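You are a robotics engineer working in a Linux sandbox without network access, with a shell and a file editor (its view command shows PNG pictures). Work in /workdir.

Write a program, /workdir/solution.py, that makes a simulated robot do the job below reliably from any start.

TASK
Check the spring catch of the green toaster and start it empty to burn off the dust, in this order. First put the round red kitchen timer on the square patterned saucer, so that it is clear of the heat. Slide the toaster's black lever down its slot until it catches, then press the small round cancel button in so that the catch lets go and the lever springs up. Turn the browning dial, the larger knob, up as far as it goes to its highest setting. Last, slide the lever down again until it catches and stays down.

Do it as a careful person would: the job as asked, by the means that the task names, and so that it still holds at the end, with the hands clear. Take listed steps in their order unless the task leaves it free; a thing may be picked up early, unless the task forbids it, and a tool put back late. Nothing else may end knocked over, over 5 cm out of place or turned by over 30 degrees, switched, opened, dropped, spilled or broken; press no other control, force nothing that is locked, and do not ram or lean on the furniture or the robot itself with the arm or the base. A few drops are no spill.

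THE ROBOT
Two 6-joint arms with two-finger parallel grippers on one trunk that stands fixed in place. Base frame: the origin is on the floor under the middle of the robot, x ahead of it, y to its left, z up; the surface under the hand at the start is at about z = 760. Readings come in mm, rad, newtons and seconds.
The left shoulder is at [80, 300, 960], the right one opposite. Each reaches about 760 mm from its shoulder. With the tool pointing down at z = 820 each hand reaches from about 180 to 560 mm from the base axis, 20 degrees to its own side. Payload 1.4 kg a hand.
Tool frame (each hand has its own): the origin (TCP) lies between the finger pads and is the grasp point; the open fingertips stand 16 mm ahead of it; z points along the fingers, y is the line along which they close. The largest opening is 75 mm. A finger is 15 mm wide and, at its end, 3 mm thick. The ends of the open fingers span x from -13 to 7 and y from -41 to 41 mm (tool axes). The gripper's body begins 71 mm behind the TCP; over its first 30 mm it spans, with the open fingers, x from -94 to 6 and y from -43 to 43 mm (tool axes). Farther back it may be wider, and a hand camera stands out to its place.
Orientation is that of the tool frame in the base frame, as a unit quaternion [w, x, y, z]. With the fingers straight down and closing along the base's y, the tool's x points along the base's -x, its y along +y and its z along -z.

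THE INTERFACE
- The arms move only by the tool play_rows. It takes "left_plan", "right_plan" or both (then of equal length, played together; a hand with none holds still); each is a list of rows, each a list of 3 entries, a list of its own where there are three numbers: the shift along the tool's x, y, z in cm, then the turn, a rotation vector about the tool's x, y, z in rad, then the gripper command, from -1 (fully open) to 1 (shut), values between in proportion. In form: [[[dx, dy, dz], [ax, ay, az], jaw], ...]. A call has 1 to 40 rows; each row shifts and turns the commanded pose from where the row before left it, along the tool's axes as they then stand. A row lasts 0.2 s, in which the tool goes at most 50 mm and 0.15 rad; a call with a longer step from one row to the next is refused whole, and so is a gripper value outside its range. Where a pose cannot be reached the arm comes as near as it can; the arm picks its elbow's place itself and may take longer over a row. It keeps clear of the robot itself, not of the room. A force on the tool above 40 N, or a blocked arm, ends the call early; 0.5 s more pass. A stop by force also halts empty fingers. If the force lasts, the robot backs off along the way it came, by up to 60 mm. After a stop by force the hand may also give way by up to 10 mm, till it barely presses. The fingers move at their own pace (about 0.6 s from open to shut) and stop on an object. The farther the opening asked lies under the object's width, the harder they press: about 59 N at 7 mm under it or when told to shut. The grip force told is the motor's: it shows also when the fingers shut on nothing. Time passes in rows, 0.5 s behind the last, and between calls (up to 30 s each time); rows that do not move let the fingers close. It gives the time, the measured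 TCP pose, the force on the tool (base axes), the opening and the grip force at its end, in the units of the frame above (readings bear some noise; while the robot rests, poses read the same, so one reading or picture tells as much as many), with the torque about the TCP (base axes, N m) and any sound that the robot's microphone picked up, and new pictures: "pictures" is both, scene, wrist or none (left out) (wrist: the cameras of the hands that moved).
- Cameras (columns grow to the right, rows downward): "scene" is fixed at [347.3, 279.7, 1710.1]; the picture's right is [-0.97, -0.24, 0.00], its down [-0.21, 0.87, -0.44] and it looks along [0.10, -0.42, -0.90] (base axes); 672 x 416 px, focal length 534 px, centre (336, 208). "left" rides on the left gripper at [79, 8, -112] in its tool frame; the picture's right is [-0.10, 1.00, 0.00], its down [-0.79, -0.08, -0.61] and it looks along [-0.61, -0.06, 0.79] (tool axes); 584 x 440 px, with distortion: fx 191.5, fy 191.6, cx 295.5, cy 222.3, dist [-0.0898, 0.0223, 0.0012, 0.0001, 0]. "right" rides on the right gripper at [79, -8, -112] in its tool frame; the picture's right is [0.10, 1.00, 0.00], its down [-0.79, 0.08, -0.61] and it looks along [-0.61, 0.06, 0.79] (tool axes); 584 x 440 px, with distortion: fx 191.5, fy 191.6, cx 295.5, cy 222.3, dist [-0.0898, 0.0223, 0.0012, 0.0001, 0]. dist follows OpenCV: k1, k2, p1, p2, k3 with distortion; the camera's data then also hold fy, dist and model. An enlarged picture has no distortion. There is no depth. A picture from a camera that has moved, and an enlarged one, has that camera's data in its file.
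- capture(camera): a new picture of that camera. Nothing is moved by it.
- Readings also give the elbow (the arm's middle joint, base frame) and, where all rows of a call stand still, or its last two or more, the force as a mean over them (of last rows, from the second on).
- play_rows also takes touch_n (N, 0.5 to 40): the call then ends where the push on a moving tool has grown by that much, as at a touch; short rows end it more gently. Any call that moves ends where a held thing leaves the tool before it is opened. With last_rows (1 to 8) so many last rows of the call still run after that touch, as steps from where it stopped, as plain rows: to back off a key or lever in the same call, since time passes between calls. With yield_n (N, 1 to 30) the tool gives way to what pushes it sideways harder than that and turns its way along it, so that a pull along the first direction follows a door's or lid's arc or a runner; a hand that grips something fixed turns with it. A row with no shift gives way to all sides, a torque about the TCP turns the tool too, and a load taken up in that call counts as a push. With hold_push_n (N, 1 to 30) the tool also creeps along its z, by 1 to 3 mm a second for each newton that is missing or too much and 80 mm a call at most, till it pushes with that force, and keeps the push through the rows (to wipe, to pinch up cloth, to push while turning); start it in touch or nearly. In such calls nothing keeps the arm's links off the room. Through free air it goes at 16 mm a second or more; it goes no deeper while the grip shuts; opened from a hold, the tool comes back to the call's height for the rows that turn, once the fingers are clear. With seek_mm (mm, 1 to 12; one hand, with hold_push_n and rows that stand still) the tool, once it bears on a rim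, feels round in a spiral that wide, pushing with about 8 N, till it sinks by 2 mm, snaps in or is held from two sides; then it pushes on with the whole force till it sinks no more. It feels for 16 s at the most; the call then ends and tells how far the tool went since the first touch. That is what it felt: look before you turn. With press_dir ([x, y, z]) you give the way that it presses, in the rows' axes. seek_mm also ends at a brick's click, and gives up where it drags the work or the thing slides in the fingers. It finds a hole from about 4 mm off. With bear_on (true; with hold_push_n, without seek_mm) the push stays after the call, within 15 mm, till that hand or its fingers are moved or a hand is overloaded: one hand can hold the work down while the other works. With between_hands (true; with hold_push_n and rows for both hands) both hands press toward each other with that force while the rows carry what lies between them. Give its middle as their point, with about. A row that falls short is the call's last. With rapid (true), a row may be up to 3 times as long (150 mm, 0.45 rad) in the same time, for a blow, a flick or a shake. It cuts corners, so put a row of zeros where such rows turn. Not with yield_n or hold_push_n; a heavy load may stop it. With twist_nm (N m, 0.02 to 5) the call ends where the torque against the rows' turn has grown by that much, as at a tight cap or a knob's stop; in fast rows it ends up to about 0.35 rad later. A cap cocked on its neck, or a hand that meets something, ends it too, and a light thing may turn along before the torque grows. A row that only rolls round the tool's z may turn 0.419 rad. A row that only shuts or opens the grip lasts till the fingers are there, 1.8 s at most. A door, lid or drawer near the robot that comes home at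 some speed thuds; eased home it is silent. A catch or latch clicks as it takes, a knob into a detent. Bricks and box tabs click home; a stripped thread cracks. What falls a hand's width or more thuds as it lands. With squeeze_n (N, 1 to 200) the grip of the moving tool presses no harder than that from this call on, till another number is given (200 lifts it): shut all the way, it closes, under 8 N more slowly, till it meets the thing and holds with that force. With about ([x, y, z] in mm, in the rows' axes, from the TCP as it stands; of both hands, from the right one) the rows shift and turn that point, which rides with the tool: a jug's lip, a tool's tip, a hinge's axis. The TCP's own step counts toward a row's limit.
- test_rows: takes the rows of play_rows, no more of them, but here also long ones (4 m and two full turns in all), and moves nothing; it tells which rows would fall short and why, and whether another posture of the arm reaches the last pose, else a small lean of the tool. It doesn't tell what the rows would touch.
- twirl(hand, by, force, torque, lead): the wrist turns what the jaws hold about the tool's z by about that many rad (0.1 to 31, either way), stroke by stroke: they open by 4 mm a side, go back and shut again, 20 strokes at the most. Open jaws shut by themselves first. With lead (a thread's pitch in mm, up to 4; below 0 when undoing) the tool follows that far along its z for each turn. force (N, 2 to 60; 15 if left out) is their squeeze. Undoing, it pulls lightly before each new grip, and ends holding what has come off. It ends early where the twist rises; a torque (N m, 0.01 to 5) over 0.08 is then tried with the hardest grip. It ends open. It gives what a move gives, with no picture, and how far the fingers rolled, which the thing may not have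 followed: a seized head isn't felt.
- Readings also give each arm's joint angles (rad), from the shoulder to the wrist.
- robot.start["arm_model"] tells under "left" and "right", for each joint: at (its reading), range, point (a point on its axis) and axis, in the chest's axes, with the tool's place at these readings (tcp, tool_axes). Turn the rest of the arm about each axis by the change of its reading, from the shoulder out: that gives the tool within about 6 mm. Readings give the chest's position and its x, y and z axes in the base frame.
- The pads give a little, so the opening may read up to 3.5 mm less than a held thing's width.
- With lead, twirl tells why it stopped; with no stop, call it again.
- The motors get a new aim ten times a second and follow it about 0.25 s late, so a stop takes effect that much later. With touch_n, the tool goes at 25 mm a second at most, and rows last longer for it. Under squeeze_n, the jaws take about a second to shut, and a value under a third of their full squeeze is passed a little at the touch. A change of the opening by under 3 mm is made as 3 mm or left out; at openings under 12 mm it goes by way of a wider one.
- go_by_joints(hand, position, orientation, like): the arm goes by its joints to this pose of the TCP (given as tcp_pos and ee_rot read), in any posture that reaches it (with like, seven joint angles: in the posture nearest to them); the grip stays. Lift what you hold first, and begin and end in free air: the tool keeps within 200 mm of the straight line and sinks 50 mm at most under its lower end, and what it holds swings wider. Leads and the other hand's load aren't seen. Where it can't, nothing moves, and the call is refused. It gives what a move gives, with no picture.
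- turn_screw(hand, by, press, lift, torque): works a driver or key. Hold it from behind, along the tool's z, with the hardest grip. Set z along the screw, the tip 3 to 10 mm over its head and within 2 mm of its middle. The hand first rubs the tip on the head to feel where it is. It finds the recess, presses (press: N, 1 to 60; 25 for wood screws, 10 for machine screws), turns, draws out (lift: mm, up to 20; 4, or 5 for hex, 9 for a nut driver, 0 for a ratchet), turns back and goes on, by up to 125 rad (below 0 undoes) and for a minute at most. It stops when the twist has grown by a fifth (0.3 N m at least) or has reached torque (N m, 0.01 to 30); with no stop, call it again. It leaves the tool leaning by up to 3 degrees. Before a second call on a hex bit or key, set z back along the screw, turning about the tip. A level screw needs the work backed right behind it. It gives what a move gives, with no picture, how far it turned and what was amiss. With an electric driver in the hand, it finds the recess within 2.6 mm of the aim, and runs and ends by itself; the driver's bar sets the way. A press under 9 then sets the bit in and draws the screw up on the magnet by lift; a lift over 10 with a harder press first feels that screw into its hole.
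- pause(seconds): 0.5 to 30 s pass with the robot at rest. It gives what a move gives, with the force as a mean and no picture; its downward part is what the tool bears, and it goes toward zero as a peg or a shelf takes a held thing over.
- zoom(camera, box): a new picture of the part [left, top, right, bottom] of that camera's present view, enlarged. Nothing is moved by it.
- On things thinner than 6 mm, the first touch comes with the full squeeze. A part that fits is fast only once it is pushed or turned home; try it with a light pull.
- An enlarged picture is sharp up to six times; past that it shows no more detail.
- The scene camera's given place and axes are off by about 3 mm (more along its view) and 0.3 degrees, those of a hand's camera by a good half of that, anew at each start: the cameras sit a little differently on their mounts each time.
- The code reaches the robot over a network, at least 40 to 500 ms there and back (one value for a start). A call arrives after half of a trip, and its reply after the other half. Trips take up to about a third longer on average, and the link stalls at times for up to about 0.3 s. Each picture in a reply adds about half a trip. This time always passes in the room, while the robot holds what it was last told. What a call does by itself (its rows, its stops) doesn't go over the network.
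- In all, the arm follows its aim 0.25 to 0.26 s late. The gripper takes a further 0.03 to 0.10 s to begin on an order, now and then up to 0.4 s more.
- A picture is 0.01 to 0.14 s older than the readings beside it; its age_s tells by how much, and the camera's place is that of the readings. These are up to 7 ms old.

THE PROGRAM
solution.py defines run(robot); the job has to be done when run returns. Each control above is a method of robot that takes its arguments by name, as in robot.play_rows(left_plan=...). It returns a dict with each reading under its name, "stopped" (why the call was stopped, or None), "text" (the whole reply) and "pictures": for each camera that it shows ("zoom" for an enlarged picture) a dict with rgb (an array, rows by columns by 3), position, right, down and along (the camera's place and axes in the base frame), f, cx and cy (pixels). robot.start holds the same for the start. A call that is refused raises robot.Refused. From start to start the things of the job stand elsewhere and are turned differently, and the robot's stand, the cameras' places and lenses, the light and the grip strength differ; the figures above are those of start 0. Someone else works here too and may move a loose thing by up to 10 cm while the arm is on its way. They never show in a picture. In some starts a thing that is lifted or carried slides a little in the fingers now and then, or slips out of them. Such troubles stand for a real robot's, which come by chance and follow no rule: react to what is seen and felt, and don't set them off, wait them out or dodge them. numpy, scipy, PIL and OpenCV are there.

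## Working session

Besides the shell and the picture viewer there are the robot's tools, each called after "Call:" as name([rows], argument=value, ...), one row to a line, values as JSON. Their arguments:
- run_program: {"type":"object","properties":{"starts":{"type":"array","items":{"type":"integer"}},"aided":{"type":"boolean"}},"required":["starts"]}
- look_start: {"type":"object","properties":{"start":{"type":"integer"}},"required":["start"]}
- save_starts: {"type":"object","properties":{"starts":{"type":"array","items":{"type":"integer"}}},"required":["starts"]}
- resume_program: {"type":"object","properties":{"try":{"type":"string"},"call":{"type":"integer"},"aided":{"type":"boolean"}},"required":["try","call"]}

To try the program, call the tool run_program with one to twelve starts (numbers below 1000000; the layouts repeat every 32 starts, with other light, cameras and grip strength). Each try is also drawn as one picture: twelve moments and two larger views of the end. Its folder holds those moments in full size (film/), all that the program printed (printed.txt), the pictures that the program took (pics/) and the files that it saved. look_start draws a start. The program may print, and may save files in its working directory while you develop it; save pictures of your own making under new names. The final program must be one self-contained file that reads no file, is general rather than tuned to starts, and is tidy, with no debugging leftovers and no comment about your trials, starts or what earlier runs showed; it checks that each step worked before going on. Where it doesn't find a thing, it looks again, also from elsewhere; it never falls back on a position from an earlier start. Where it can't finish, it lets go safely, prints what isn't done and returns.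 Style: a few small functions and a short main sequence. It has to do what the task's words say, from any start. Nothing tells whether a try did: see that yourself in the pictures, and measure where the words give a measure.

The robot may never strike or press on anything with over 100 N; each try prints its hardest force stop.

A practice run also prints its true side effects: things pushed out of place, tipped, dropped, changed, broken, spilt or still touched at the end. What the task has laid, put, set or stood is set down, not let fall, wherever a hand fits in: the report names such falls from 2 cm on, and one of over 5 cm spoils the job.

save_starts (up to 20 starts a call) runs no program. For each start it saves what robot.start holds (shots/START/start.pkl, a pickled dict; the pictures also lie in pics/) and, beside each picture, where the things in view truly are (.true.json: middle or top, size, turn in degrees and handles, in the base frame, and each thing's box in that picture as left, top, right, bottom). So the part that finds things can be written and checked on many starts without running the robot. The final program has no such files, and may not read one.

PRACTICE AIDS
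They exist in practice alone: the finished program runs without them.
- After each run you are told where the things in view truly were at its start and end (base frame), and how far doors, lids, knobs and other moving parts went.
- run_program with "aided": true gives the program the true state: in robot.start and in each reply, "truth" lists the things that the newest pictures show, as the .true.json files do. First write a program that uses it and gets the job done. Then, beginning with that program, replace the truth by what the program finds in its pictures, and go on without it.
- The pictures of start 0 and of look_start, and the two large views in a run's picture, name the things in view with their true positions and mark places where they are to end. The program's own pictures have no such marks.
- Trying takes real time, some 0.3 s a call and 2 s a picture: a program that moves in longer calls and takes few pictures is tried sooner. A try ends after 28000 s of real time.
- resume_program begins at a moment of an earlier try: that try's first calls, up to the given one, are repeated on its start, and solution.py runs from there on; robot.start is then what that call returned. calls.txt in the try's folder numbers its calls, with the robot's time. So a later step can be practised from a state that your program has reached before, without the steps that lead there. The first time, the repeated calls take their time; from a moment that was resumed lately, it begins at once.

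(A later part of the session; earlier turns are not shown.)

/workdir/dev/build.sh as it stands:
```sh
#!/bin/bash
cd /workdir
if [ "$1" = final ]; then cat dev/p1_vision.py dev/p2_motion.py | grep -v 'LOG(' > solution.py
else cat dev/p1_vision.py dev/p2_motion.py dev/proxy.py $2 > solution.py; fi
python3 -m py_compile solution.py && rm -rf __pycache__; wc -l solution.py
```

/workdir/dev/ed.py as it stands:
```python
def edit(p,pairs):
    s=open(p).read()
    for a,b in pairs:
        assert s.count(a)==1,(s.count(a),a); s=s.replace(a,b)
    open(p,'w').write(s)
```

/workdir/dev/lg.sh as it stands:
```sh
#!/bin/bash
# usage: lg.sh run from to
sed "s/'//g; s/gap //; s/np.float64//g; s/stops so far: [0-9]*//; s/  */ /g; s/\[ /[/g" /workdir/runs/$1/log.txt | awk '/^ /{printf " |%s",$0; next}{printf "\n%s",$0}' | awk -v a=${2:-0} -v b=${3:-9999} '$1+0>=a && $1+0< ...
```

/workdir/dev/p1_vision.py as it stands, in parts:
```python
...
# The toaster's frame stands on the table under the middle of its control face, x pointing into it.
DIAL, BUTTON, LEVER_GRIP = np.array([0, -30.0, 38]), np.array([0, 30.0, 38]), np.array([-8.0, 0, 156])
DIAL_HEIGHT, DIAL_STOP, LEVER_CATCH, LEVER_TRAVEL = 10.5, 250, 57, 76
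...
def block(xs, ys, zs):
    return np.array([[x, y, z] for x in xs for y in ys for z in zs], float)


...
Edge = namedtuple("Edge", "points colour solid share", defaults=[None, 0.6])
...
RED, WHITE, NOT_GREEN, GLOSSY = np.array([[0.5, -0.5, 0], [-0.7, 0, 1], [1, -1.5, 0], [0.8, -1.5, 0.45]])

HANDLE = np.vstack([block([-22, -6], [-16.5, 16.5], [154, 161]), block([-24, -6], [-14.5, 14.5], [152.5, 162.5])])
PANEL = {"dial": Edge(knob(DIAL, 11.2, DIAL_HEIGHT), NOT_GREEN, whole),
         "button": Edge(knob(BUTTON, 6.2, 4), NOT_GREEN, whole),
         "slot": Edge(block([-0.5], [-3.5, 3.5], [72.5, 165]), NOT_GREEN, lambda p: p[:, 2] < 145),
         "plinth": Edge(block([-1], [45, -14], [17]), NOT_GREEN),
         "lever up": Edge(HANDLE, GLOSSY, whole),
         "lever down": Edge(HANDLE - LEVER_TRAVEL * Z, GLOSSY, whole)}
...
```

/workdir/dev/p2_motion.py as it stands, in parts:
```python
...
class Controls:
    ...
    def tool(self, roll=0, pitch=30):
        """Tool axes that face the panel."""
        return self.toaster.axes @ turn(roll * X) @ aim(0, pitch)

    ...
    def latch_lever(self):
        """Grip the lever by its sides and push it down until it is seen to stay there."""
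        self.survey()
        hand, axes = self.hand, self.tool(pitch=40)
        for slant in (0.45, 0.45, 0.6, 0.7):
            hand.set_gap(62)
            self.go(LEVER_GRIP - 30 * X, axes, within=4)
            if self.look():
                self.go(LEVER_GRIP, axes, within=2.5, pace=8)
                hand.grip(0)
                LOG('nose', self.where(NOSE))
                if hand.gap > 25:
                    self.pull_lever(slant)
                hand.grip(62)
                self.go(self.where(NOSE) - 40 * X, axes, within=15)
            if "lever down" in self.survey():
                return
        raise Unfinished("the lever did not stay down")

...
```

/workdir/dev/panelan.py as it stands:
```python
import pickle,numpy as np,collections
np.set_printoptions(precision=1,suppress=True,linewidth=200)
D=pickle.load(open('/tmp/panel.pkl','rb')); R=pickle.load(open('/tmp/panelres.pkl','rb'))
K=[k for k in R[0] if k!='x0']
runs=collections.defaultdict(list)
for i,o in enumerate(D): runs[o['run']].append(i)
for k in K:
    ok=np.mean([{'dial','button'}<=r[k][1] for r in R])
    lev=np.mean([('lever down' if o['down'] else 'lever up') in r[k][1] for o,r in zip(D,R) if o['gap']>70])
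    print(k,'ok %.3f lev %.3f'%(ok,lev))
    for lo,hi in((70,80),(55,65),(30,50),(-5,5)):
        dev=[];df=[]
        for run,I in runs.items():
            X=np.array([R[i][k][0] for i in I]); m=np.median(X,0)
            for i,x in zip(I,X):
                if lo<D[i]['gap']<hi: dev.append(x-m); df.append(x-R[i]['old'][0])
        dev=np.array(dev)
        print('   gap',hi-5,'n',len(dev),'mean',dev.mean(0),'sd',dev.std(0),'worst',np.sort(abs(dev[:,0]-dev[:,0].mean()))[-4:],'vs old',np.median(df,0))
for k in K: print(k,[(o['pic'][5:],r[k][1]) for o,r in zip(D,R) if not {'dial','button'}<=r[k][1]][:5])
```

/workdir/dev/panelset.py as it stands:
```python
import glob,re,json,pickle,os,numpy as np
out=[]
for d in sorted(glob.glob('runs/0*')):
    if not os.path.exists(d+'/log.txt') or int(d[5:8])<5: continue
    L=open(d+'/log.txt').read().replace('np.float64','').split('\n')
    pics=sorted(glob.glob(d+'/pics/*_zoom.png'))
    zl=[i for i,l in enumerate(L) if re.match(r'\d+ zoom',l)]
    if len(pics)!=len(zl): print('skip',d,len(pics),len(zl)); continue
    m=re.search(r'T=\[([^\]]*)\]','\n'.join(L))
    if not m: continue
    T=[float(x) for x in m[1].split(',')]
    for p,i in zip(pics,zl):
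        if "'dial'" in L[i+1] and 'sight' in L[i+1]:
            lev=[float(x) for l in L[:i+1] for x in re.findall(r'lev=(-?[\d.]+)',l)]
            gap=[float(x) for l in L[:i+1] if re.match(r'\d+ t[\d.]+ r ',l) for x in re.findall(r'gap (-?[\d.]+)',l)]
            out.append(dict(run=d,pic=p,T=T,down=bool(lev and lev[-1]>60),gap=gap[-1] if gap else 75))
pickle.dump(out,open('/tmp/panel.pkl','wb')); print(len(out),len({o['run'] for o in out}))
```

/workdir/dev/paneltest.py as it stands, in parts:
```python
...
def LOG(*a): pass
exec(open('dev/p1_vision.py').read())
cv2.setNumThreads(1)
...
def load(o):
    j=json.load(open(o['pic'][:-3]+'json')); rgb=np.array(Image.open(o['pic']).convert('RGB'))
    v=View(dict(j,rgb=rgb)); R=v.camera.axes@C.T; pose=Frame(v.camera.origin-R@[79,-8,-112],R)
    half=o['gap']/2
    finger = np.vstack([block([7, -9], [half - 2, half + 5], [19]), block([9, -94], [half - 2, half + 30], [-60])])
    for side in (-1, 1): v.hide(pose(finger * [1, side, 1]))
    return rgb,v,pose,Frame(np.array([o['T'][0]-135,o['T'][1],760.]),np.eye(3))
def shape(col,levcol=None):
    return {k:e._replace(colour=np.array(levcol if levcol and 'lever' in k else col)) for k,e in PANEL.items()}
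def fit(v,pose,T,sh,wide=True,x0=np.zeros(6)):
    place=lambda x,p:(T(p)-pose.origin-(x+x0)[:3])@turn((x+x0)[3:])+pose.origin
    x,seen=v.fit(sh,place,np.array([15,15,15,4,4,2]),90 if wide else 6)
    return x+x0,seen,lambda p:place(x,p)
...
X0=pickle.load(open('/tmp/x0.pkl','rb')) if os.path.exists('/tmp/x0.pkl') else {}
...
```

Call:
run_program(starts=[132,135,44,34,63,129], aided=true)

```text
start 132: the program ran to its end; ended at 25 s after 27 calls; force stops 0; side effects: none; picture: runs/028_start132/film.png
truly, at the start (base frame, mm): kitchen timer middle [593.0, -130.0, 967.0], turned 91.0 degrees; square patterned saucer middle [503.0, 48.0, 768.0], turned 174.0 degrees; toaster lever middle [661.0, -130.0, 886.0], slid to -0.0 (shut 0.0, open 76.0); toaster cancel button middle [555.0, -100.0, 798.0], slid to -0.0 (shut 0.0, open 2.0); toaster browning dial middle [552.0, -160.0, 798.0], turned to 100.0 degrees (shut 0.0, open 250.0); red napkin middle [470.0, 300.0, 760.0], its own corners [[580.0, 190.0, 760.0], [580.0, 410.0, 760.0], [360.0, 410.0, 760.0], [360.0, 190.0, 760.0]], 100% lying open; dial middle [592.0, -131.0, 997.0], turned to 0.0 degrees (shut 0.0, open 355.0); green napkin middle [471.0, -601.0, 762.0], its own corners [[524.0, -655.0, 760.0], [525.0, -654.0, 761.0], [524.0, -653.0, 761.0], [521.0, -655.0, 762.0]], 26% lying open; toaster middle [692.0, -130.0, 855.0], turned -90.0 degrees; pot of thyme middle [770.0, 290.0, 896.0], turned 77.0 degrees; water jug middle [708.0, -573.0, 840.0], turned -70.0 degrees
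truly, at the end (base frame, mm): kitchen timer middle [593.0, -130.0, 967.0], turned 91.0 degrees; square patterned saucer middle [503.0, 48.0, 768.0], turned 174.0 degrees; toaster lever middle [661.0, -130.0, 886.0], slid to -0.0 (shut 0.0, open 76.0); toaster cancel button middle [555.0, -100.0, 798.0], slid to -0.0 (shut 0.0, open 2.0); toaster browning dial middle [552.0, -160.0, 798.0], turned to 100.0 degrees (shut 0.0, open 250.0); dial middle [592.0, -131.0, 997.0], turned to 0.0 degrees (shut 0.0, open 355.0); red napkin middle [470.0, 300.0, 760.0], its own corners [[580.0, 190.0, 760.0], [580.0, 410.0, 760.0], [360.0, 410.0, 760.0], [360.0, 190.0, 760.0]], 100% lying open; toaster middle [692.0, -130.0, 855.0], turned -90.0 degrees; pot of thyme middle [770.0, 290.0, 896.0], turned 77.0 degrees; bread roll middle [890.0, -285.0, 788.0]
truly, parts that move: toaster lever slides from 0 (shut) to 76 (open) mm: -0 at the start, -0 to -0 on the way, -0 at the end; toaster cancel button slides from 0 (shut) to 2 (open) mm: -0 at the start, -0 to -0 on the way, -0 at the end; toaster browning dial turns from 0 (shut) to 250 (open) degrees: 100 at the start, 100 to 100 on the way, 100 at the end; dial turns from 0 (shut) to 355 (open) degrees: 0 at the start, 0 to 0 on the way, 0 at the end
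-12.2/2 -10.1/4 -7.1/5 -4.3/5 -1.7/4 0.8/5 3.4/4 5.0/4 8.4/4 11.6/4 11.3/4 11.9/4 11.7/4 11.9/4 11.9/4 12.2/4

start 135: the program ran to its end; ended at 29 s after 27 calls; force stops 0; side effects: none; picture: runs/028_start135/film.png
truly, at the start (base frame, mm): kitchen timer middle [643.0, -130.0, 967.0], turned 91.0 degrees; square patterned saucer middle [702.0, 54.0, 768.0], turned 98.0 degrees; toaster lever middle [711.0, -130.0, 886.0], slid to -0.0 (shut 0.0, open 76.0); toaster cancel button middle [605.0, -100.0, 798.0], slid to -0.0 (shut 0.0, open 2.0); toaster browning dial middle [602.0, -160.0, 798.0], turned to 100.0 degrees (shut 0.0, open 250.0); red napkin middle [520.0, 300.0, 760.0], its own corners [[630.0, 190.0, 760.0], [630.0, 410.0, 760.0], [410.0, 410.0, 760.0], [410.0, 190.0, 760.0]], 100% lying open; dial middle [642.0, -131.0, 997.0], turned to 0.0 degrees (shut 0.0, open 355.0); green napkin middle [521.0, -601.0, 762.0], its own corners [[574.0, -655.0, 760.0], [575.0, -654.0, 761.0], [574.0, -653.0, 761.0], [571.0, -655.0, 762.0]], 26% lying open; toaster middle [742.0, -130.0, 855.0], turned -90.0 degrees; pot of thyme middle [820.0, 290.0, 896.0], turned 77.0 degrees; water jug middle [758.0, -573.0, 840.0], turned -70.0 degrees
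truly, at the end (base frame, mm): kitchen timer middle [643.0, -130.0, 967.0], turned 91.0 degrees; square patterned saucer middle [702.0, 54.0, 768.0], turned 98.0 degrees; toaster lever middle [711.0, -130.0, 886.0], slid to -0.0 (shut 0.0, open 76.0); toaster cancel button middle [605.0, -100.0, 798.0], slid to -0.0 (shut 0.0, open 2.0); toaster browning dial middle [602.0, -160.0, 798.0], turned to 100.0 degrees (shut 0.0, open 250.0); dial middle [642.0, -131.0, 997.0], turned to 0.0 degrees (shut 0.0, open 355.0); red napkin middle [520.0, 300.0, 760.0], its own corners [[630.0, 190.0, 760.0], [630.0, 410.0, 760.0], [410.0, 410.0, 760.0], [410.0, 190.0, 760.0]], 100% lying open; toaster middle [742.0, -130.0, 855.0], turned -90.0 degrees; pot of thyme middle [820.0, 290.0, 896.0], turned 77.0 degrees; bread roll middle [940.0, -285.0, 788.0]
truly, parts that move: toaster lever slides from 0 (shut) to 76 (open) mm: -0 at the start, -0 to -0 on the way, -0 at the end; toaster cancel button slides from 0 (shut) to 2 (open) mm: -0 at the start, -0 to -0 on the way, -0 at the end; toaster browning dial turns from 0 (shut) to 250 (open) degrees: 100 at the start, 100 to 100 on the way, 100 at the end; dial turns from 0 (shut) to 355 (open) degrees: 0 at the start, 0 to 0 on the way, 0 at the end
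-13.9/2 -10.7/2 -8.6/3 -5.6/3 -3.4/2 -0.6/2 1.5/3 3.5/3 6.5/4 9.4/2 9.6/3 9.8/2 10.0/2 9.8/2 10.1/2 10.1/2

start 44: the program ran to its end; ended at 26 s after 28 calls; force stops 0; side effects: none; picture: runs/028_start44/film.png
truly, at the start (base frame, mm): kitchen timer middle [593.0, -80.0, 967.0], turned 91.0 degrees; square patterned saucer middle [679.0, 150.0, 768.0], turned 73.0 degrees; toaster lever middle [661.0, -80.0, 886.0], slid to -0.0 (shut 0.0, open 76.0); toaster cancel button middle [555.0, -50.0, 798.0], slid to -0.0 (shut 0.0, open 2.0); toaster browning dial middle [552.0, -110.0, 798.0], turned to 100.0 degrees (shut 0.0, open 250.0); red napkin middle [470.0, 350.0, 760.0], its own corners [[580.0, 240.0, 760.0], [580.0, 460.0, 760.0], [360.0, 460.0, 760.0], [360.0, 240.0, 760.0]], 100% lying open; green napkin middle [471.0, -551.0, 762.0], its own corners [[524.0, -605.0, 760.0], [525.0, -604.0, 761.0], [524.0, -603.0, 761.0], [521.0, -605.0, 762.0]], 26% lying open; dial middle [592.0, -81.0, 997.0], turned to 0.0 degrees (shut 0.0, open 355.0); toaster middle [692.0, -80.0, 855.0], turned -90.0 degrees; water jug middle [708.0, -523.0, 840.0], turned -70.0 degrees; pot of thyme middle [770.0, 340.0, 896.0], turned 77.0 degrees; table fork middle [481.0, -700.0, 761.0], turned 0.0 degrees
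truly, at the end (base frame, mm): kitchen timer middle [593.0, -80.0, 967.0], turned 91.0 degrees; square patterned saucer middle [679.0, 150.0, 768.0], turned 73.0 degrees; toaster lever middle [661.0, -80.0, 886.0], slid to -0.0 (shut 0.0, open 76.0); toaster cancel button middle [555.0, -50.0, 798.0], slid to -0.0 (shut 0.0, open 2.0); toaster browning dial middle [552.0, -110.0, 798.0], turned to 100.0 degrees (shut 0.0, open 250.0); dial middle [592.0, -81.0, 997.0], turned to 0.0 degrees (shut 0.0, open 355.0); red napkin middle [470.0, 350.0, 760.0], its own corners [[580.0, 240.0, 760.0], [580.0, 460.0, 760.0], [360.0, 460.0, 760.0], [360.0, 240.0, 760.0]], 100% lying open; toaster middle [692.0, -80.0, 855.0], turned -90.0 degrees; pot of thyme middle [770.0, 340.0, 896.0], turned 77.0 degrees
truly, parts that move: toaster lever slides from 0 (shut) to 76 (open) mm: -0 at the start, -0 to -0 on the way, -0 at the end; toaster cancel button slides from 0 (shut) to 2 (open) mm: -0 at the start, -0 to -0 on the way, -0 at the end; toaster browning dial turns from 0 (shut) to 250 (open) degrees: 100 at the start, 100 to 100 on the way, 100 at the end; dial turns from 0 (shut) to 355 (open) degrees: 0 at the start, 0 to 0 on the way, 0 at the end
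-12.6/2 -9.9/4 -8.2/6 -5.0/7 -2.8/6 -0.2/5 2.4/5 4.3/6 7.0/6 10.1/6 12.5/6 13.7/7 13.7/8 13.5/8 14.0/7 13.9/7

start 34: the program ran to its end; ended at 26 s after 29 calls; force stops 0; side effects: none; picture: runs/028_start34/film.png
truly, at the start (base frame, mm): kitchen timer middle [593.0, -130.0, 967.0], turned 91.0 degrees; square patterned saucer middle [666.0, 104.0, 768.0], turned -2.0 degrees; toaster lever middle [661.0, -130.0, 886.0], slid to -0.0 (shut 0.0, open 76.0); toaster cancel button middle [555.0, -100.0, 798.0], slid to -0.0 (shut 0.0, open 2.0); toaster browning dial middle [552.0, -160.0, 798.0], turned to 100.0 degrees (shut 0.0, open 250.0); red napkin middle [470.0, 300.0, 760.0], its own corners [[580.0, 190.0, 760.0], [580.0, 410.0, 760.0], [360.0, 410.0, 760.0], [360.0, 190.0, 760.0]], 100% lying open; dial middle [592.0, -131.0, 997.0], turned to 0.0 degrees (shut 0.0, open 355.0); green napkin middle [471.0, -601.0, 762.0], its own corners [[524.0, -655.0, 760.0], [525.0, -654.0, 761.0], [524.0, -653.0, 761.0], [521.0, -655.0, 762.0]], 26% lying open; toaster middle [692.0, -130.0, 855.0], turned -90.0 degrees; pot of thyme middle [770.0, 290.0, 896.0], turned 77.0 degrees; water jug middle [708.0, -573.0, 840.0], turned -70.0 degrees
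truly, at the end (base frame, mm): kitchen timer middle [593.0, -130.0, 967.0], turned 91.0 degrees; square patterned saucer middle [666.0, 104.0, 768.0], turned -2.0 degrees; toaster lever middle [661.0, -130.0, 886.0], slid to -0.0 (shut 0.0, open 76.0); toaster cancel button middle [555.0, -100.0, 798.0], slid to -0.0 (shut 0.0, open 2.0); toaster browning dial middle [552.0, -160.0, 798.0], turned to 100.0 degrees (shut 0.0, open 250.0); dial middle [592.0, -131.0, 997.0], turned to 0.0 degrees (shut 0.0, open 355.0); red napkin middle [470.0, 300.0, 760.0], its own corners [[580.0, 190.0, 760.0], [580.0, 410.0, 760.0], [360.0, 410.0, 760.0], [360.0, 190.0, 760.0]], 100% lying open; toaster middle [692.0, -130.0, 855.0], turned -90.0 degrees; pot of thyme middle [770.0, 290.0, 896.0], turned 77.0 degrees
truly, parts that move: toaster lever slides from 0 (shut) to 76 (open) mm: -0 at the start, -0 to -0 on the way, -0 at the end; toaster cancel button slides from 0 (shut) to 2 (open) mm: -0 at the start, -0 to -0 on the way, -0 at the end; toaster browning dial turns from 0 (shut) to 250 (open) degrees: 100 at the start, 100 to 100 on the way, 100 at the end; dial turns from 0 (shut) to 355 (open) degrees: 0 at the start, 0 to 0 on the way, 0 at the end
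-13.5/4 -10.6/5 -8.8/6 -6.8/5 -4.5/5 -3.2/6 0.3/5 3.6/4 6.4/5 8.8/6 12.1/5 12.4/5 12.1/5 12.6/5 12.7/4 12.8/5

start 63: the program ran to its end; ended at 33 s after 29 calls; force stops 0; side effects: none; picture: runs/028_start63/film.png
truly, at the start (base frame, mm): kitchen timer middle [593.0, -130.0, 967.0], turned 91.0 degrees; square patterned saucer middle [593.0, 116.0, 768.0], turned -179.0 degrees; toaster lever middle [661.0, -130.0, 886.0], slid to -0.0 (shut 0.0, open 76.0); toaster cancel button middle [555.0, -100.0, 798.0], slid to -0.0 (shut 0.0, open 2.0); toaster browning dial middle [552.0, -160.0, 798.0], turned to 100.0 degrees (shut 0.0, open 250.0); red napkin middle [470.0, 300.0, 760.0], its own corners [[580.0, 190.0, 760.0], [580.0, 410.0, 760.0], [360.0, 410.0, 760.0], [360.0, 190.0, 760.0]], 100% lying open; dial middle [592.0, -131.0, 997.0], turned to 0.0 degrees (shut 0.0, open 355.0); green napkin middle [471.0, -601.0, 762.0], its own corners [[524.0, -655.0, 760.0], [525.0, -654.0, 761.0], [524.0, -653.0, 761.0], [521.0, -655.0, 762.0]], 26% lying open; toaster middle [692.0, -130.0, 855.0], turned -90.0 degrees; pot of thyme middle [770.0, 290.0, 896.0], turned 77.0 degrees; water jug middle [708.0, -573.0, 840.0], turned -70.0 degrees
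truly, at the end (base frame, mm): kitchen timer middle [593.0, -130.0, 967.0], turned 91.0 degrees; square patterned saucer middle [593.0, 116.0, 768.0], turned -179.0 degrees; toaster lever middle [661.0, -130.0, 886.0], slid to -0.0 (shut 0.0, open 76.0); toaster cancel button middle [555.0, -100.0, 798.0], slid to -0.0 (shut 0.0, open 2.0); toaster browning dial middle [552.0, -160.0, 798.0], turned to 100.0 degrees (shut 0.0, open 250.0); dial middle [592.0, -131.0, 997.0], turned to 0.0 degrees (shut 0.0, open 355.0); red napkin middle [470.0, 300.0, 760.0], its own corners [[580.0, 190.0, 760.0], [580.0, 410.0, 760.0], [360.0, 410.0, 760.0], [360.0, 190.0, 760.0]], 100% lying open; toaster middle [692.0, -130.0, 855.0], turned -90.0 degrees; pot of thyme middle [770.0, 290.0, 896.0], turned 77.0 degrees; bread roll middle [890.0, -285.0, 788.0]
truly, parts that move: toaster lever slides from 0 (shut) to 76 (open) mm: -0 at the start, -0 to -0 on the way, -0 at the end; toaster cancel button slides from 0 (shut) to 2 (open) mm: -0 at the start, -0 to -0 on the way, -0 at the end; toaster browning dial turns from 0 (shut) to 250 (open) degrees: 100 at the start, 100 to 100 on the way, 100 at the end; dial turns from 0 (shut) to 355 (open) degrees: 0 at the start, 0 to 0 on the way, 0 at the end
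-14.1/3 -10.6/4 -6.9/4 -5.5/5 -3.2/4 -0.4/4 2.7/4 4.5/4 8.4/3 10.9/3 12.1/5 12.7/6 12.5/6 12.6/5 12.6/4 12.9/4

start 129: the program ran to its end; ended at 34 s after 28 calls; force stops 0; side effects: none; picture: runs/028_start129/film.png
truly, at the start (base frame, mm): kitchen timer middle [643.0, -130.0, 967.0], turned 91.0 degrees; square patterned saucer middle [649.0, 94.0, 768.0], turned -33.0 degrees; toaster lever middle [711.0, -130.0, 886.0], slid to -0.0 (shut 0.0, open 76.0); toaster cancel button middle [605.0, -100.0, 798.0], slid to -0.0 (shut 0.0, open 2.0); toaster browning dial middle [602.0, -160.0, 798.0], turned to 100.0 degrees (shut 0.0, open 250.0); red napkin middle [520.0, 300.0, 760.0], its own corners [[630.0, 190.0, 760.0], [630.0, 410.0, 760.0], [410.0, 410.0, 760.0], [410.0, 190.0, 760.0]], 100% lying open; dial middle [642.0, -131.0, 997.0], turned to 0.0 degrees (shut 0.0, open 355.0); green napkin middle [521.0, -601.0, 762.0], its own corners [[574.0, -655.0, 760.0], [575.0, -654.0, 761.0], [574.0, -653.0, 761.0], [571.0, -655.0, 762.0]], 26% lying open; toaster middle [742.0, -130.0, 855.0], turned -90.0 degrees; pot of thyme middle [820.0, 290.0, 896.0], turned 77.0 degrees; water jug middle [758.0, -573.0, 840.0], turned -70.0 degrees
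truly, at the end (base frame, mm): kitchen timer middle [643.0, -130.0, 967.0], turned 91.0 degrees; square patterned saucer middle [649.0, 94.0, 768.0], turned -33.0 degrees; toaster lever middle [711.0, -130.0, 886.0], slid to -0.0 (shut 0.0, open 76.0); toaster cancel button middle [605.0, -100.0, 798.0], slid to -0.0 (shut 0.0, open 2.0); toaster browning dial middle [602.0, -160.0, 798.0], turned to 100.0 degrees (shut 0.0, open 250.0); dial middle [642.0, -131.0, 997.0], turned to 0.0 degrees (shut 0.0, open 355.0); red napkin middle [520.0, 300.0, 760.0], its own corners [[630.0, 190.0, 760.0], [630.0, 410.0, 760.0], [410.0, 410.0, 760.0], [410.0, 190.0, 760.0]], 100% lying open; toaster middle [742.0, -130.0, 855.0], turned -90.0 degrees; pot of thyme middle [820.0, 290.0, 896.0], turned 77.0 degrees; bread roll middle [940.0, -285.0, 788.0]
truly, parts that move: toaster lever slides from 0 (shut) to 76 (open) mm: -0 at the start, -0 to -0 on the way, -0 at the end; toaster cancel button slides from 0 (shut) to 2 (open) mm: -0 at the start, -0 to -0 on the way, -0 at the end; toaster browning dial turns from 0 (shut) to 250 (open) degrees: 100 at the start, 100 to 100 on the way, 100 at the end; dial turns from 0 (shut) to 355 (open) degrees: 0 at the start, 0 to 0 on the way, 0 at the end
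-13.6/2 -10.1/4 -7.1/6 -4.4/5 -3.6/6 -1.1/5 0.9/5 3.7/5 7.6/6 9.9/7 11.2/6 11.4/5 11.3/5 11.5/4 11.5/5 11.7/5
```

```bash
cd /workdir; ls shots/0 shots/0/pics; python3 -c "
import json
for t in json.load(open('shots/0/pics/000_scene.true.json')) if isinstance(json.load(open('shots/0/pics/000_scene.true.json')),list) else json.load(open('shots/0/pics/000_scene.true.json')).values():
    print(t) if 'toaster' in str(t) else None
" | cut -c1-900; grep -h -A1 'zoom right' runs/028*/log.txt | head -0; for d in runs/028*; do grep -E 'total' $d/log.txt | tr '\n' ' '; echo; done; dev/lg.sh 028_start132 8 30
```

```text
shots/0:
pics
start.pkl

shots/0/pics:
000_left.json
000_left.png
000_left.true.json
000_right.json
000_right.png
000_right.true.json
000_scene.json
000_scene.png
000_scene.true.json
[{'name': 'kitchen timer', 'centre': [593.0, -130.0, 967.0], 'size': [62.0, 62.0, 34.0], 'yaw': 91.0, 'tilt': 2, 'foot_top_z': [948.0, 985.0], 'box': [231, 156, 271, 181]}, {'name': 'square patterned saucer', 'centre': [533.0, 71.0, 768.0], 'size': [125.0, 125.0, 16.0], 'yaw': -129.0, 'tilt': 0, 'foot_top_z': [760.0, 776.0], 'box': [219, 274, 312, 367]}, {'name': 'toaster lever', 'centre': [661.0, -130.0, 886.0], 'handles': [[542.0, -130.0, 923.0]], 'moves': 'slides', 'axis': [0.0, 0.0, -1.0], 'now': -0.0, 'shut_open': [0.0, 76.0], 'box': [275, 172, 292, 192]}, {'name': 'toaster cancel button', 'centre': [555.0, -100.0, 798.0], 'handles': [[553.0, -100.0, 798.0]], 'moves': 'slides', 'axis': [1.0, 0.0, 0.0], 'now': -0.0, 'shut_open': [0.0, 2.0]}, {'name': 'toaster browning dial', 'centre': [552.0, -160.0, 798.0], 'handles': [[551.0, -160.0, 798.0]], 'moves': 'turns', 'axis': [1.0, 0.0, 0.
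    total [ -1.6 -12.1 -16.4] [-2.9 -2.9  1.2]     total [ -1.4  -7.2 -11.2] [-3.1 -2.1  1.6]     total [ 7.5 -4.7 -6.9] [-3.   2.   0.7] 
    total [-15.   -8.8  -7.8] [ 1.8 -5.8  1.4]     total [-13.9  -5.9  -1.2] [ 1.7 -5.3  1.6]     total [-4.1 -3.7  3.2] [ 1.6 -1.1  0.3] 
    total [ -3.3  -7.  -20.7] [-3.  -0.2  1.4]     total [ -3.9  -2.2 -17.4] [-2.9  0.4  1.5]     total [  1.8  -0.6 -13.8] [-2.7  3.6  0.7] 
    total [-4.1 -2.6 -3.6] [-0.4 -4.   1.5]     total [-4.5 -1.6 -0.9] [-0.3 -4.2  2.2]     total [ 3.1 -0.   2.4] [-0.3 -0.9  1.5] 
    total [-13.3  -5.9 -10.9] [ 0.8 -7.1 -0.3]     total [-9.3 -0.5 -2.4] [ 0.3 -5.1 -0.6]     total [0.7 0.8 1.3] [ 0.1 -0.8 -1.9] 
    total [-15.5  -7.   -7.6] [ 1.6 -5.6  0.2]     total [-12.   -2.8   0.2] [ 1.3 -3.9  0. ]     total [-5.  -1.4  2.5] [ 1.1 -1.1 -0.9] 
8 zoom right  | sight [9.8 2.2 4.4 -0.2 4.2 -1.3] {dial: 88, button: 100, slot: 100, plinth: 100, lever up: 90, lever down: 0} | total [-4.1 -3.7 3.2] [1.6 -1.1 0.3]
9 t8.4 r 2 [530.3 -129.8 908.2] F [6.4 3. -0.3] 61.9 e108  | lead [-2.4 2.2 13.7 0.5 -1.1 0.4]
10 t9.4 r 2 [530.1 -132.3 919.1] F [5.5 2.6 -0.4] 61.9 e110  | lead [-1.9 2.1 13.6 0.5 -0.6 0.2]
11 t10.2 r 1 [530.7 -133.8 919.9] F [-3.9 -1. -1.6] 61.9 e110  | lead [0.2 2.9 12. 0.3 -0.5 0. ]
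12 t11.0 r 1 [532.8 -132.8 922.8] F [-3.8 -0.2 0.1] 61.9 e109  | lead [2.3 2.5 9.3 0.2 0. -0.2]
13 t11.9 r 1 [535.8 -133. 920. ] F [-8. -2.8 -0.3] 61.9 e108  | lead [2.7 2.5 9.9 0.1 0.4 0.1]
14 t12.7 r 1 [538.6 -132.9 919.2] F [-6.8 -2.3 0.2] 61.9 e108  | lead [2.9 3.2 9.6 0.2 0.5 0.3]
15 t13.5 r 1 [541.2 -131.2 917.4] F [-5.1 -1.7 0.6] 61.9 e107  | lead [2.6 1.8 10. 0.2 0.4 0.1]
16 t14.3 r 1 [543.7 -131.6 917.9] F [-3.6 -1.8 0.7] 61.9 e107  | lead [2.7 1.3 9.6 0.1 0.5 -0.1]
17 t15.1 r 1 [546.3 -132.7 916.7] F [-4.4 -1.8 -0.1] 61.9 e106  | lead [2. 1.1 9.8 -0.2 0.3 -0.4]
18 t15.9 r 1 [547.9 -134. 915.9] F [-4.7 -1.3 0.1] 61.9 e105  | lead [2.3 1.9 10.4 -0.3 0.1 -0.3]
19 t16.7 r 1 [551.3 -132.7 918.5] F [-4.9 -1.1 -1. ] 61.9 e105  | lead [1.9 1.2 9.1 -0.4 0.2 -0.2]
20 t17.5 r 1 [554.5 -132.1 918. ] F [-5.4 -1.7 -0.2] 61.9 e104  | lead [1.7 3. 9.4 0.1 0.4 -0.3]
21 t18.3 r 1 [554.3 -132.4 913.3] F [-7. -2.3 -0.9] 61.9 e103  | lead [2.3 3.8 11.5 0.3 -0.3 -0. ]
22 t19.1 r 1 [554.9 -133.9 914.3] F [-8.7 -3.7 0.6] 61.9 e103  | lead [2.4 4.3 11. 0.1 -0.9 0.3]
23 t19.9 r 1 [554.7 -133.7 913.4] F [-6.2 -2.5 1.1] 61.9 e103  | lead [2.2 3.6 10.6 -0.2 -1.9 0.7]
24 t20.8 r 1 [554.9 -133.8 913.8] F [-3.5 1.1 1.2] 61.9 e103  | lead [1.9 3. 9.8 -0.5 -2.7 1.1]
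25 t21.6 r 1 [554.9 -133.6 913.4] F [-3.5 -0.8 2.4] 61.9 e103  | lead [1.8 2.1 9.6 -0.8 -3.6 1.3]
26 t22.4 r 1 [555.2 -133.7 912.4] F [-3.8 0.5 2.5] 61.9 e103  | lead [2.1 2.1 10.9 -1. -4.2 1.4]
27 t25.0 r 10 [494.2 -133. 921.7] F [5.5 2.3 -0.2] 61.9 e119  | lead [-3.8 2.7 11.8 0.4 0.2 0. ]
```

```bash
cd /workdir; python3 dev/panelset.py; cat > dev/handlefit.py <<'E'
import sys; sys.path.insert(0,'dev')
from paneltest import *
import collections
D=pickle.load(open('/tmp/panel.pkl','rb'))
runs=collections.defaultdict(list)
for o in D: runs[o['run']].append(o)
pairs=[]
for r,O in runs.items():
    for a,b in zip(O,O[1:]):
        if a['gap']>70 and 55<b['gap']<65 and not a['down']: pairs.append((a,b)); break
def mk(w,xf,zb,zt,col):
    H=np.vstack([block([xf+2,-6],[-w,w],[zb+1.5,zt-1.5]),block([xf,-6],[-w+2,w-2],[zb,zt])])
    s=dict(PANEL); s['lever up']=Edge(H,np.array(col),whole); s['lever down']=Edge(H-76*Z,np.array(col),whole); return s
G=[.8,-1.5,.45]
V={str(a):mk(*a,G) for a in eval(sys.argv[1])}
V['nolever']={k:PANEL[k] for k in('dial','button','slot','plinth')}
V['old']=mk(16.5,-24,152.5,162.5,[1,-1.5,0])
def job(pair):
    out={}
    for o in pair:
        rgb,v,pose,T=load(o)
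        x0=X0.get(o['pic'])
        if x0 is None: x0=fit(v,pose,T,PANEL)[0]
        for k,sh in V.items():
            x,seen,pl=fit(v,pose,T,sh,False,x0)
            out.setdefault(k,[]).append(x)
    return out
if __name__=='__main__':
    with Pool(2) as p: R=p.map(job,pairs)
    for k in V:
        J=np.array([r[k][1]-r[k][0] for r in R]); 
        A=np.array([r[k][1]-r['old'][1] for r in R])
        t=[round(r[k][1][0],1) for r,p in zip(R,pairs) if '028_' in p[0]['run']]
        print(k,'jump',J.mean(0),'sd',J.std(0),'vs old',np.median(A,0),'028',*t)
E
OMP_NUM_THREADS=1 OPENBLAS_NUM_THREADS=1 python3 dev/handlefit.py "[(16.5,-24,152.5,162.5),(17.25,-24,152.5,162.5),(18,-24,152.5,162.5),(18,-24,152,163),(18,-25,152,163),(18,-24,151,163),(18,-26,153,163)]"
```

```text
970 60
(16.5, -24, 152.5, 162.5) jump [ 5.3  1.1  2.  -0.   2.4 -0.5] sd [2.4 0.7 1.5 0.2 1.  0.3] vs old [ 2.6  0.3  0.7 -0.   1.1 -0.3] 028 1.1 -0.9 2.9 0.4 1.9 -1.4
(17.25, -24, 152.5, 162.5) jump [ 4.3  1.1  2.8  0.   2.3 -0.5] sd [2.1 0.6 1.4 0.2 1.  0.3] vs old [-0.3  0.   0.4  0.   0.1 -0.1] 028 -1.7 -4.1 -0.5 -3.1 -1.1 -5.3
(18, -24, 152.5, 162.5) jump [ 5.4  1.6  4.6  0.   3.1 -0.8] sd [2.3 0.7 1.6 0.2 1.  0.4] vs old [-2.2 -0.2  0.   0.  -0.6  0.1] 028 -4.4 -6.1 -2.1 -5.5 -3.2 -6.9
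(18, -24, 152, 163) jump [ 4.8  1.4  4.3  0.1  2.8 -0.7] sd [1.4 0.6 1.2 0.2 0.6 0.3] vs old [-3.1 -0.3  0.6  0.1 -0.6  0.1] 028 -5.5 -7.7 -3.0 -5.5 -4.9 -8.1
(18, -25, 152, 163) jump [ 4.3  1.2  3.9  0.1  2.5 -0.5] sd [1.9 0.6 1.3 0.2 0.8 0.3] vs old [-3.4 -0.4  0.5  0.1 -0.8  0.2] 028 -5.9 -8.4 -3.6 -6.1 -5.6 -8.1
(18, -24, 151, 163) jump [ 0.1  0.7  2.2  0.1  0.8 -0.2] sd [1.3 0.5 1.  0.2 0.5 0.3] vs old [-5.9 -0.6 -0.2  0.1 -1.8  0.4] 028 -8.5 -10.8 -6.0 -8.3 -8.1 -10.7
(18, -26, 153, 163) jump [ 6.5  1.5  4.8  0.   3.4 -0.7] sd [2.2 0.6 1.5 0.2 1.  0.3] vs old [-2.6 -0.2  0.7  0.1 -0.5  0.1] 028 -5.1 -6.7 -2.1 -6.4 -3.9 -7.5
nolever jump [ 1.8  0.7  1.9  0.   1.1 -0.2] sd [1.2 0.4 0.9 0.2 0.4 0.2] vs old [-2.7 -0.1  1.6  0.1 -0.2 -0. ] 028 -3.5 -8.3 -1.6 -5.5 -4.6 -7.6
old jump [ 4.4  0.5  0.2  0.   1.2 -0. ] sd [4.7 0.9 1.4 0.2 1.3 0.4] vs old [0. 0. 0. 0. 0. 0.] 028 -3.0 -5.8 0.2 -2.2 -2.5 -4.7
```

```bash
cd /workdir; python3 - <<'E'
import sys,re; sys.path.insert(0,'dev')
from ed import edit
edit('dev/p1_vision.py',[
("HANDLE = np.vstack([block([-22, -6], [-16.5, 16.5], [154, 161]), block([-24, -6], [-14.5, 14.5], [152.5, 162.5])])",
 "HANDLE = np.vstack([block([-22, -6], [-18, 18], [152.5, 161.5]), block([-24, -6], [-16, 16], [151, 163])])"),
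("np.array([-8.0, 0, 156])","np.array([-11.0, 0, 156])")])
edit('dev/p2_motion.py',[("self.tool(pitch=40)","self.tool(pitch=38)")])
s=open('dev/paneltest.py').read()
s=re.sub(r"VARS=.*\n","""OH=np.vstack([block([-22, -6], [-16.5, 16.5], [154, 161]), block([-24, -6], [-14.5, 14.5], [152.5, 162.5])])
VARS={'old':dict(PANEL,**{'lever up':Edge(OH,NOT_GREEN,whole),'lever down':Edge(OH-76*Z,NOT_GREEN,whole)}),'new':PANEL,'newoldcol':shape([1,-1.5,0])}\n""",s)
open('dev/paneltest.py','w').write(s)
E
time OMP_NUM_THREADS=1 OPENBLAS_NUM_THREADS=1 python3 dev/paneltest.py; python3 dev/panelan.py | cut -c1-220
```

```text
old ok 0.997 lev 0.997
   gap 75 n 385 mean [-3.9 -0.7 -2.   0.  -0.9  0.5] sd [3.2 2.  2.9 0.3 1.1 0.5] worst [ 8.9  9.3  9.7 10.5] vs old [0. 0. 0. 0. 0. 0.]
   gap 60 n 153 mean [1.3 1.3 0.4 0.1 1.1 0.3] sd [3.5 1.2 1.1 0.3 1.1 0.5] worst [10.4 11.4 11.5 13.3] vs old [0. 0. 0. 0. 0. 0.]
   gap 45 n 318 mean [ 0.6  0.5  0.8 -0.   0.4 -1.7] sd [1.2 1.8 1.6 0.4 1.5 0.7] worst [3.5 3.5 3.5 3.9] vs old [0. 0. 0. 0. 0. 0.]
   gap 0 n 114 mean [ 3.2 -1.   0.4 -0.4  0.1 -0.2] sd [2.6 2.2 2.4 0.3 1.4 0.6] worst [4.4 4.4 5.3 5.6] vs old [0. 0. 0. 0. 0. 0.]
new ok 0.997 lev 0.997
   gap 75 n 385 mean [-4.3 -1.4 -4.3  0.1 -1.7  0.5] sd [4.3 2.4 3.6 0.4 1.3 0.5] worst [10.6 10.9 11.  11.8] vs old [-0.5 -1.1 -2.8  0.  -1.6  0.6]
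   gap 60 n 153 mean [-0.7  1.3  0.7  0.1  0.4 -0. ] sd [1.2 1.2 1.  0.3 0.4 0.4] worst [3.3 3.7 4.3 4.3] vs old [-5.6 -0.7 -0.2  0.1 -1.7  0.4]
   gap 45 n 318 mean [ 1.9  1.   1.8 -0.1  1.3 -2.3] sd [1.3 1.7 1.8 0.4 1.4 0.7] worst [3.7 3.9 4.  4.3] vs old [0. 0. 0. 0. 0. 0.]
   gap 0 n 114 mean [ 5.6 -1.3  0.5 -0.5  0.2  0.2] sd [3.5 2.1 2.3 0.4 1.6 0.6] worst [5.7 5.9 6.  6.3] vs old [-0.9 -0.8 -0.7 -0.1 -0.8  1.2]
newoldcol ok 0.997 lev 0.953
   gap 75 n 385 mean [-6.1 -1.7 -3.4  0.1 -1.6  0.6] sd [5.3 2.7 3.9 0.4 1.9 0.8] worst [11.7 11.8 12.8 13.1] vs old [-4.5 -1.5 -2.2  0.1 -1.8  0.7]
   gap 60 n 153 mean [-1.7  0.9 -0.   0.1 -0.1  0.3] sd [2.4 1.2 1.2 0.3 0.8 0.6] worst [ 6.9  8.5  8.9 11.4] vs old [-9.  -1.3 -1.8  0.2 -3.2  0.9]
   gap 45 n 318 mean [ 3.9  1.1  1.8 -0.2  1.7 -2.3] sd [1.7 1.8 1.9 0.4 1.5 0.7] worst [4.3 4.5 4.6 4.6] vs old [0. 0. 0. 0. 0. 0.]
   gap 0 n 114 mean [ 7.2 -1.2  1.1 -0.6  0.8  0.4] sd [4.4 2.1 3.3 0.4 3.  0.9] worst [8.2 8.3 8.3 8.3] vs old [-1.4 -0.9 -0.2  0.  -0.4  1.3]
old [('008_start7/pics/088_zoom.png', {'dial', 'slot', 'plinth', 'lever down'}), ('008_start7/pics/101_zoom.png', {'dial', 'slot', 'plinth', 'lever down'}), ('008_start7/pics/115_zoom.png', {'dial', 'slot', 'plinth', 'le
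new [('008_start7/pics/088_zoom.png', {'dial', 'slot', 'plinth'}), ('008_start7/pics/101_zoom.png', {'dial', 'slot', 'plinth'}), ('008_start7/pics/115_zoom.png', {'dial', 'slot', 'plinth'})]
newoldcol [('008_start7/pics/088_zoom.png', {'dial', 'slot', 'plinth'}), ('008_start7/pics/101_zoom.png', {'dial', 'slot', 'plinth'}), ('008_start7/pics/115_zoom.png', {'dial', 'slot', 'plinth'})]
real	0m58.895s
user	1m52.552s
sys	0m2.423s
```

```bash
cd /workdir; dev/build.sh dev
```

```text
653 solution.py
```

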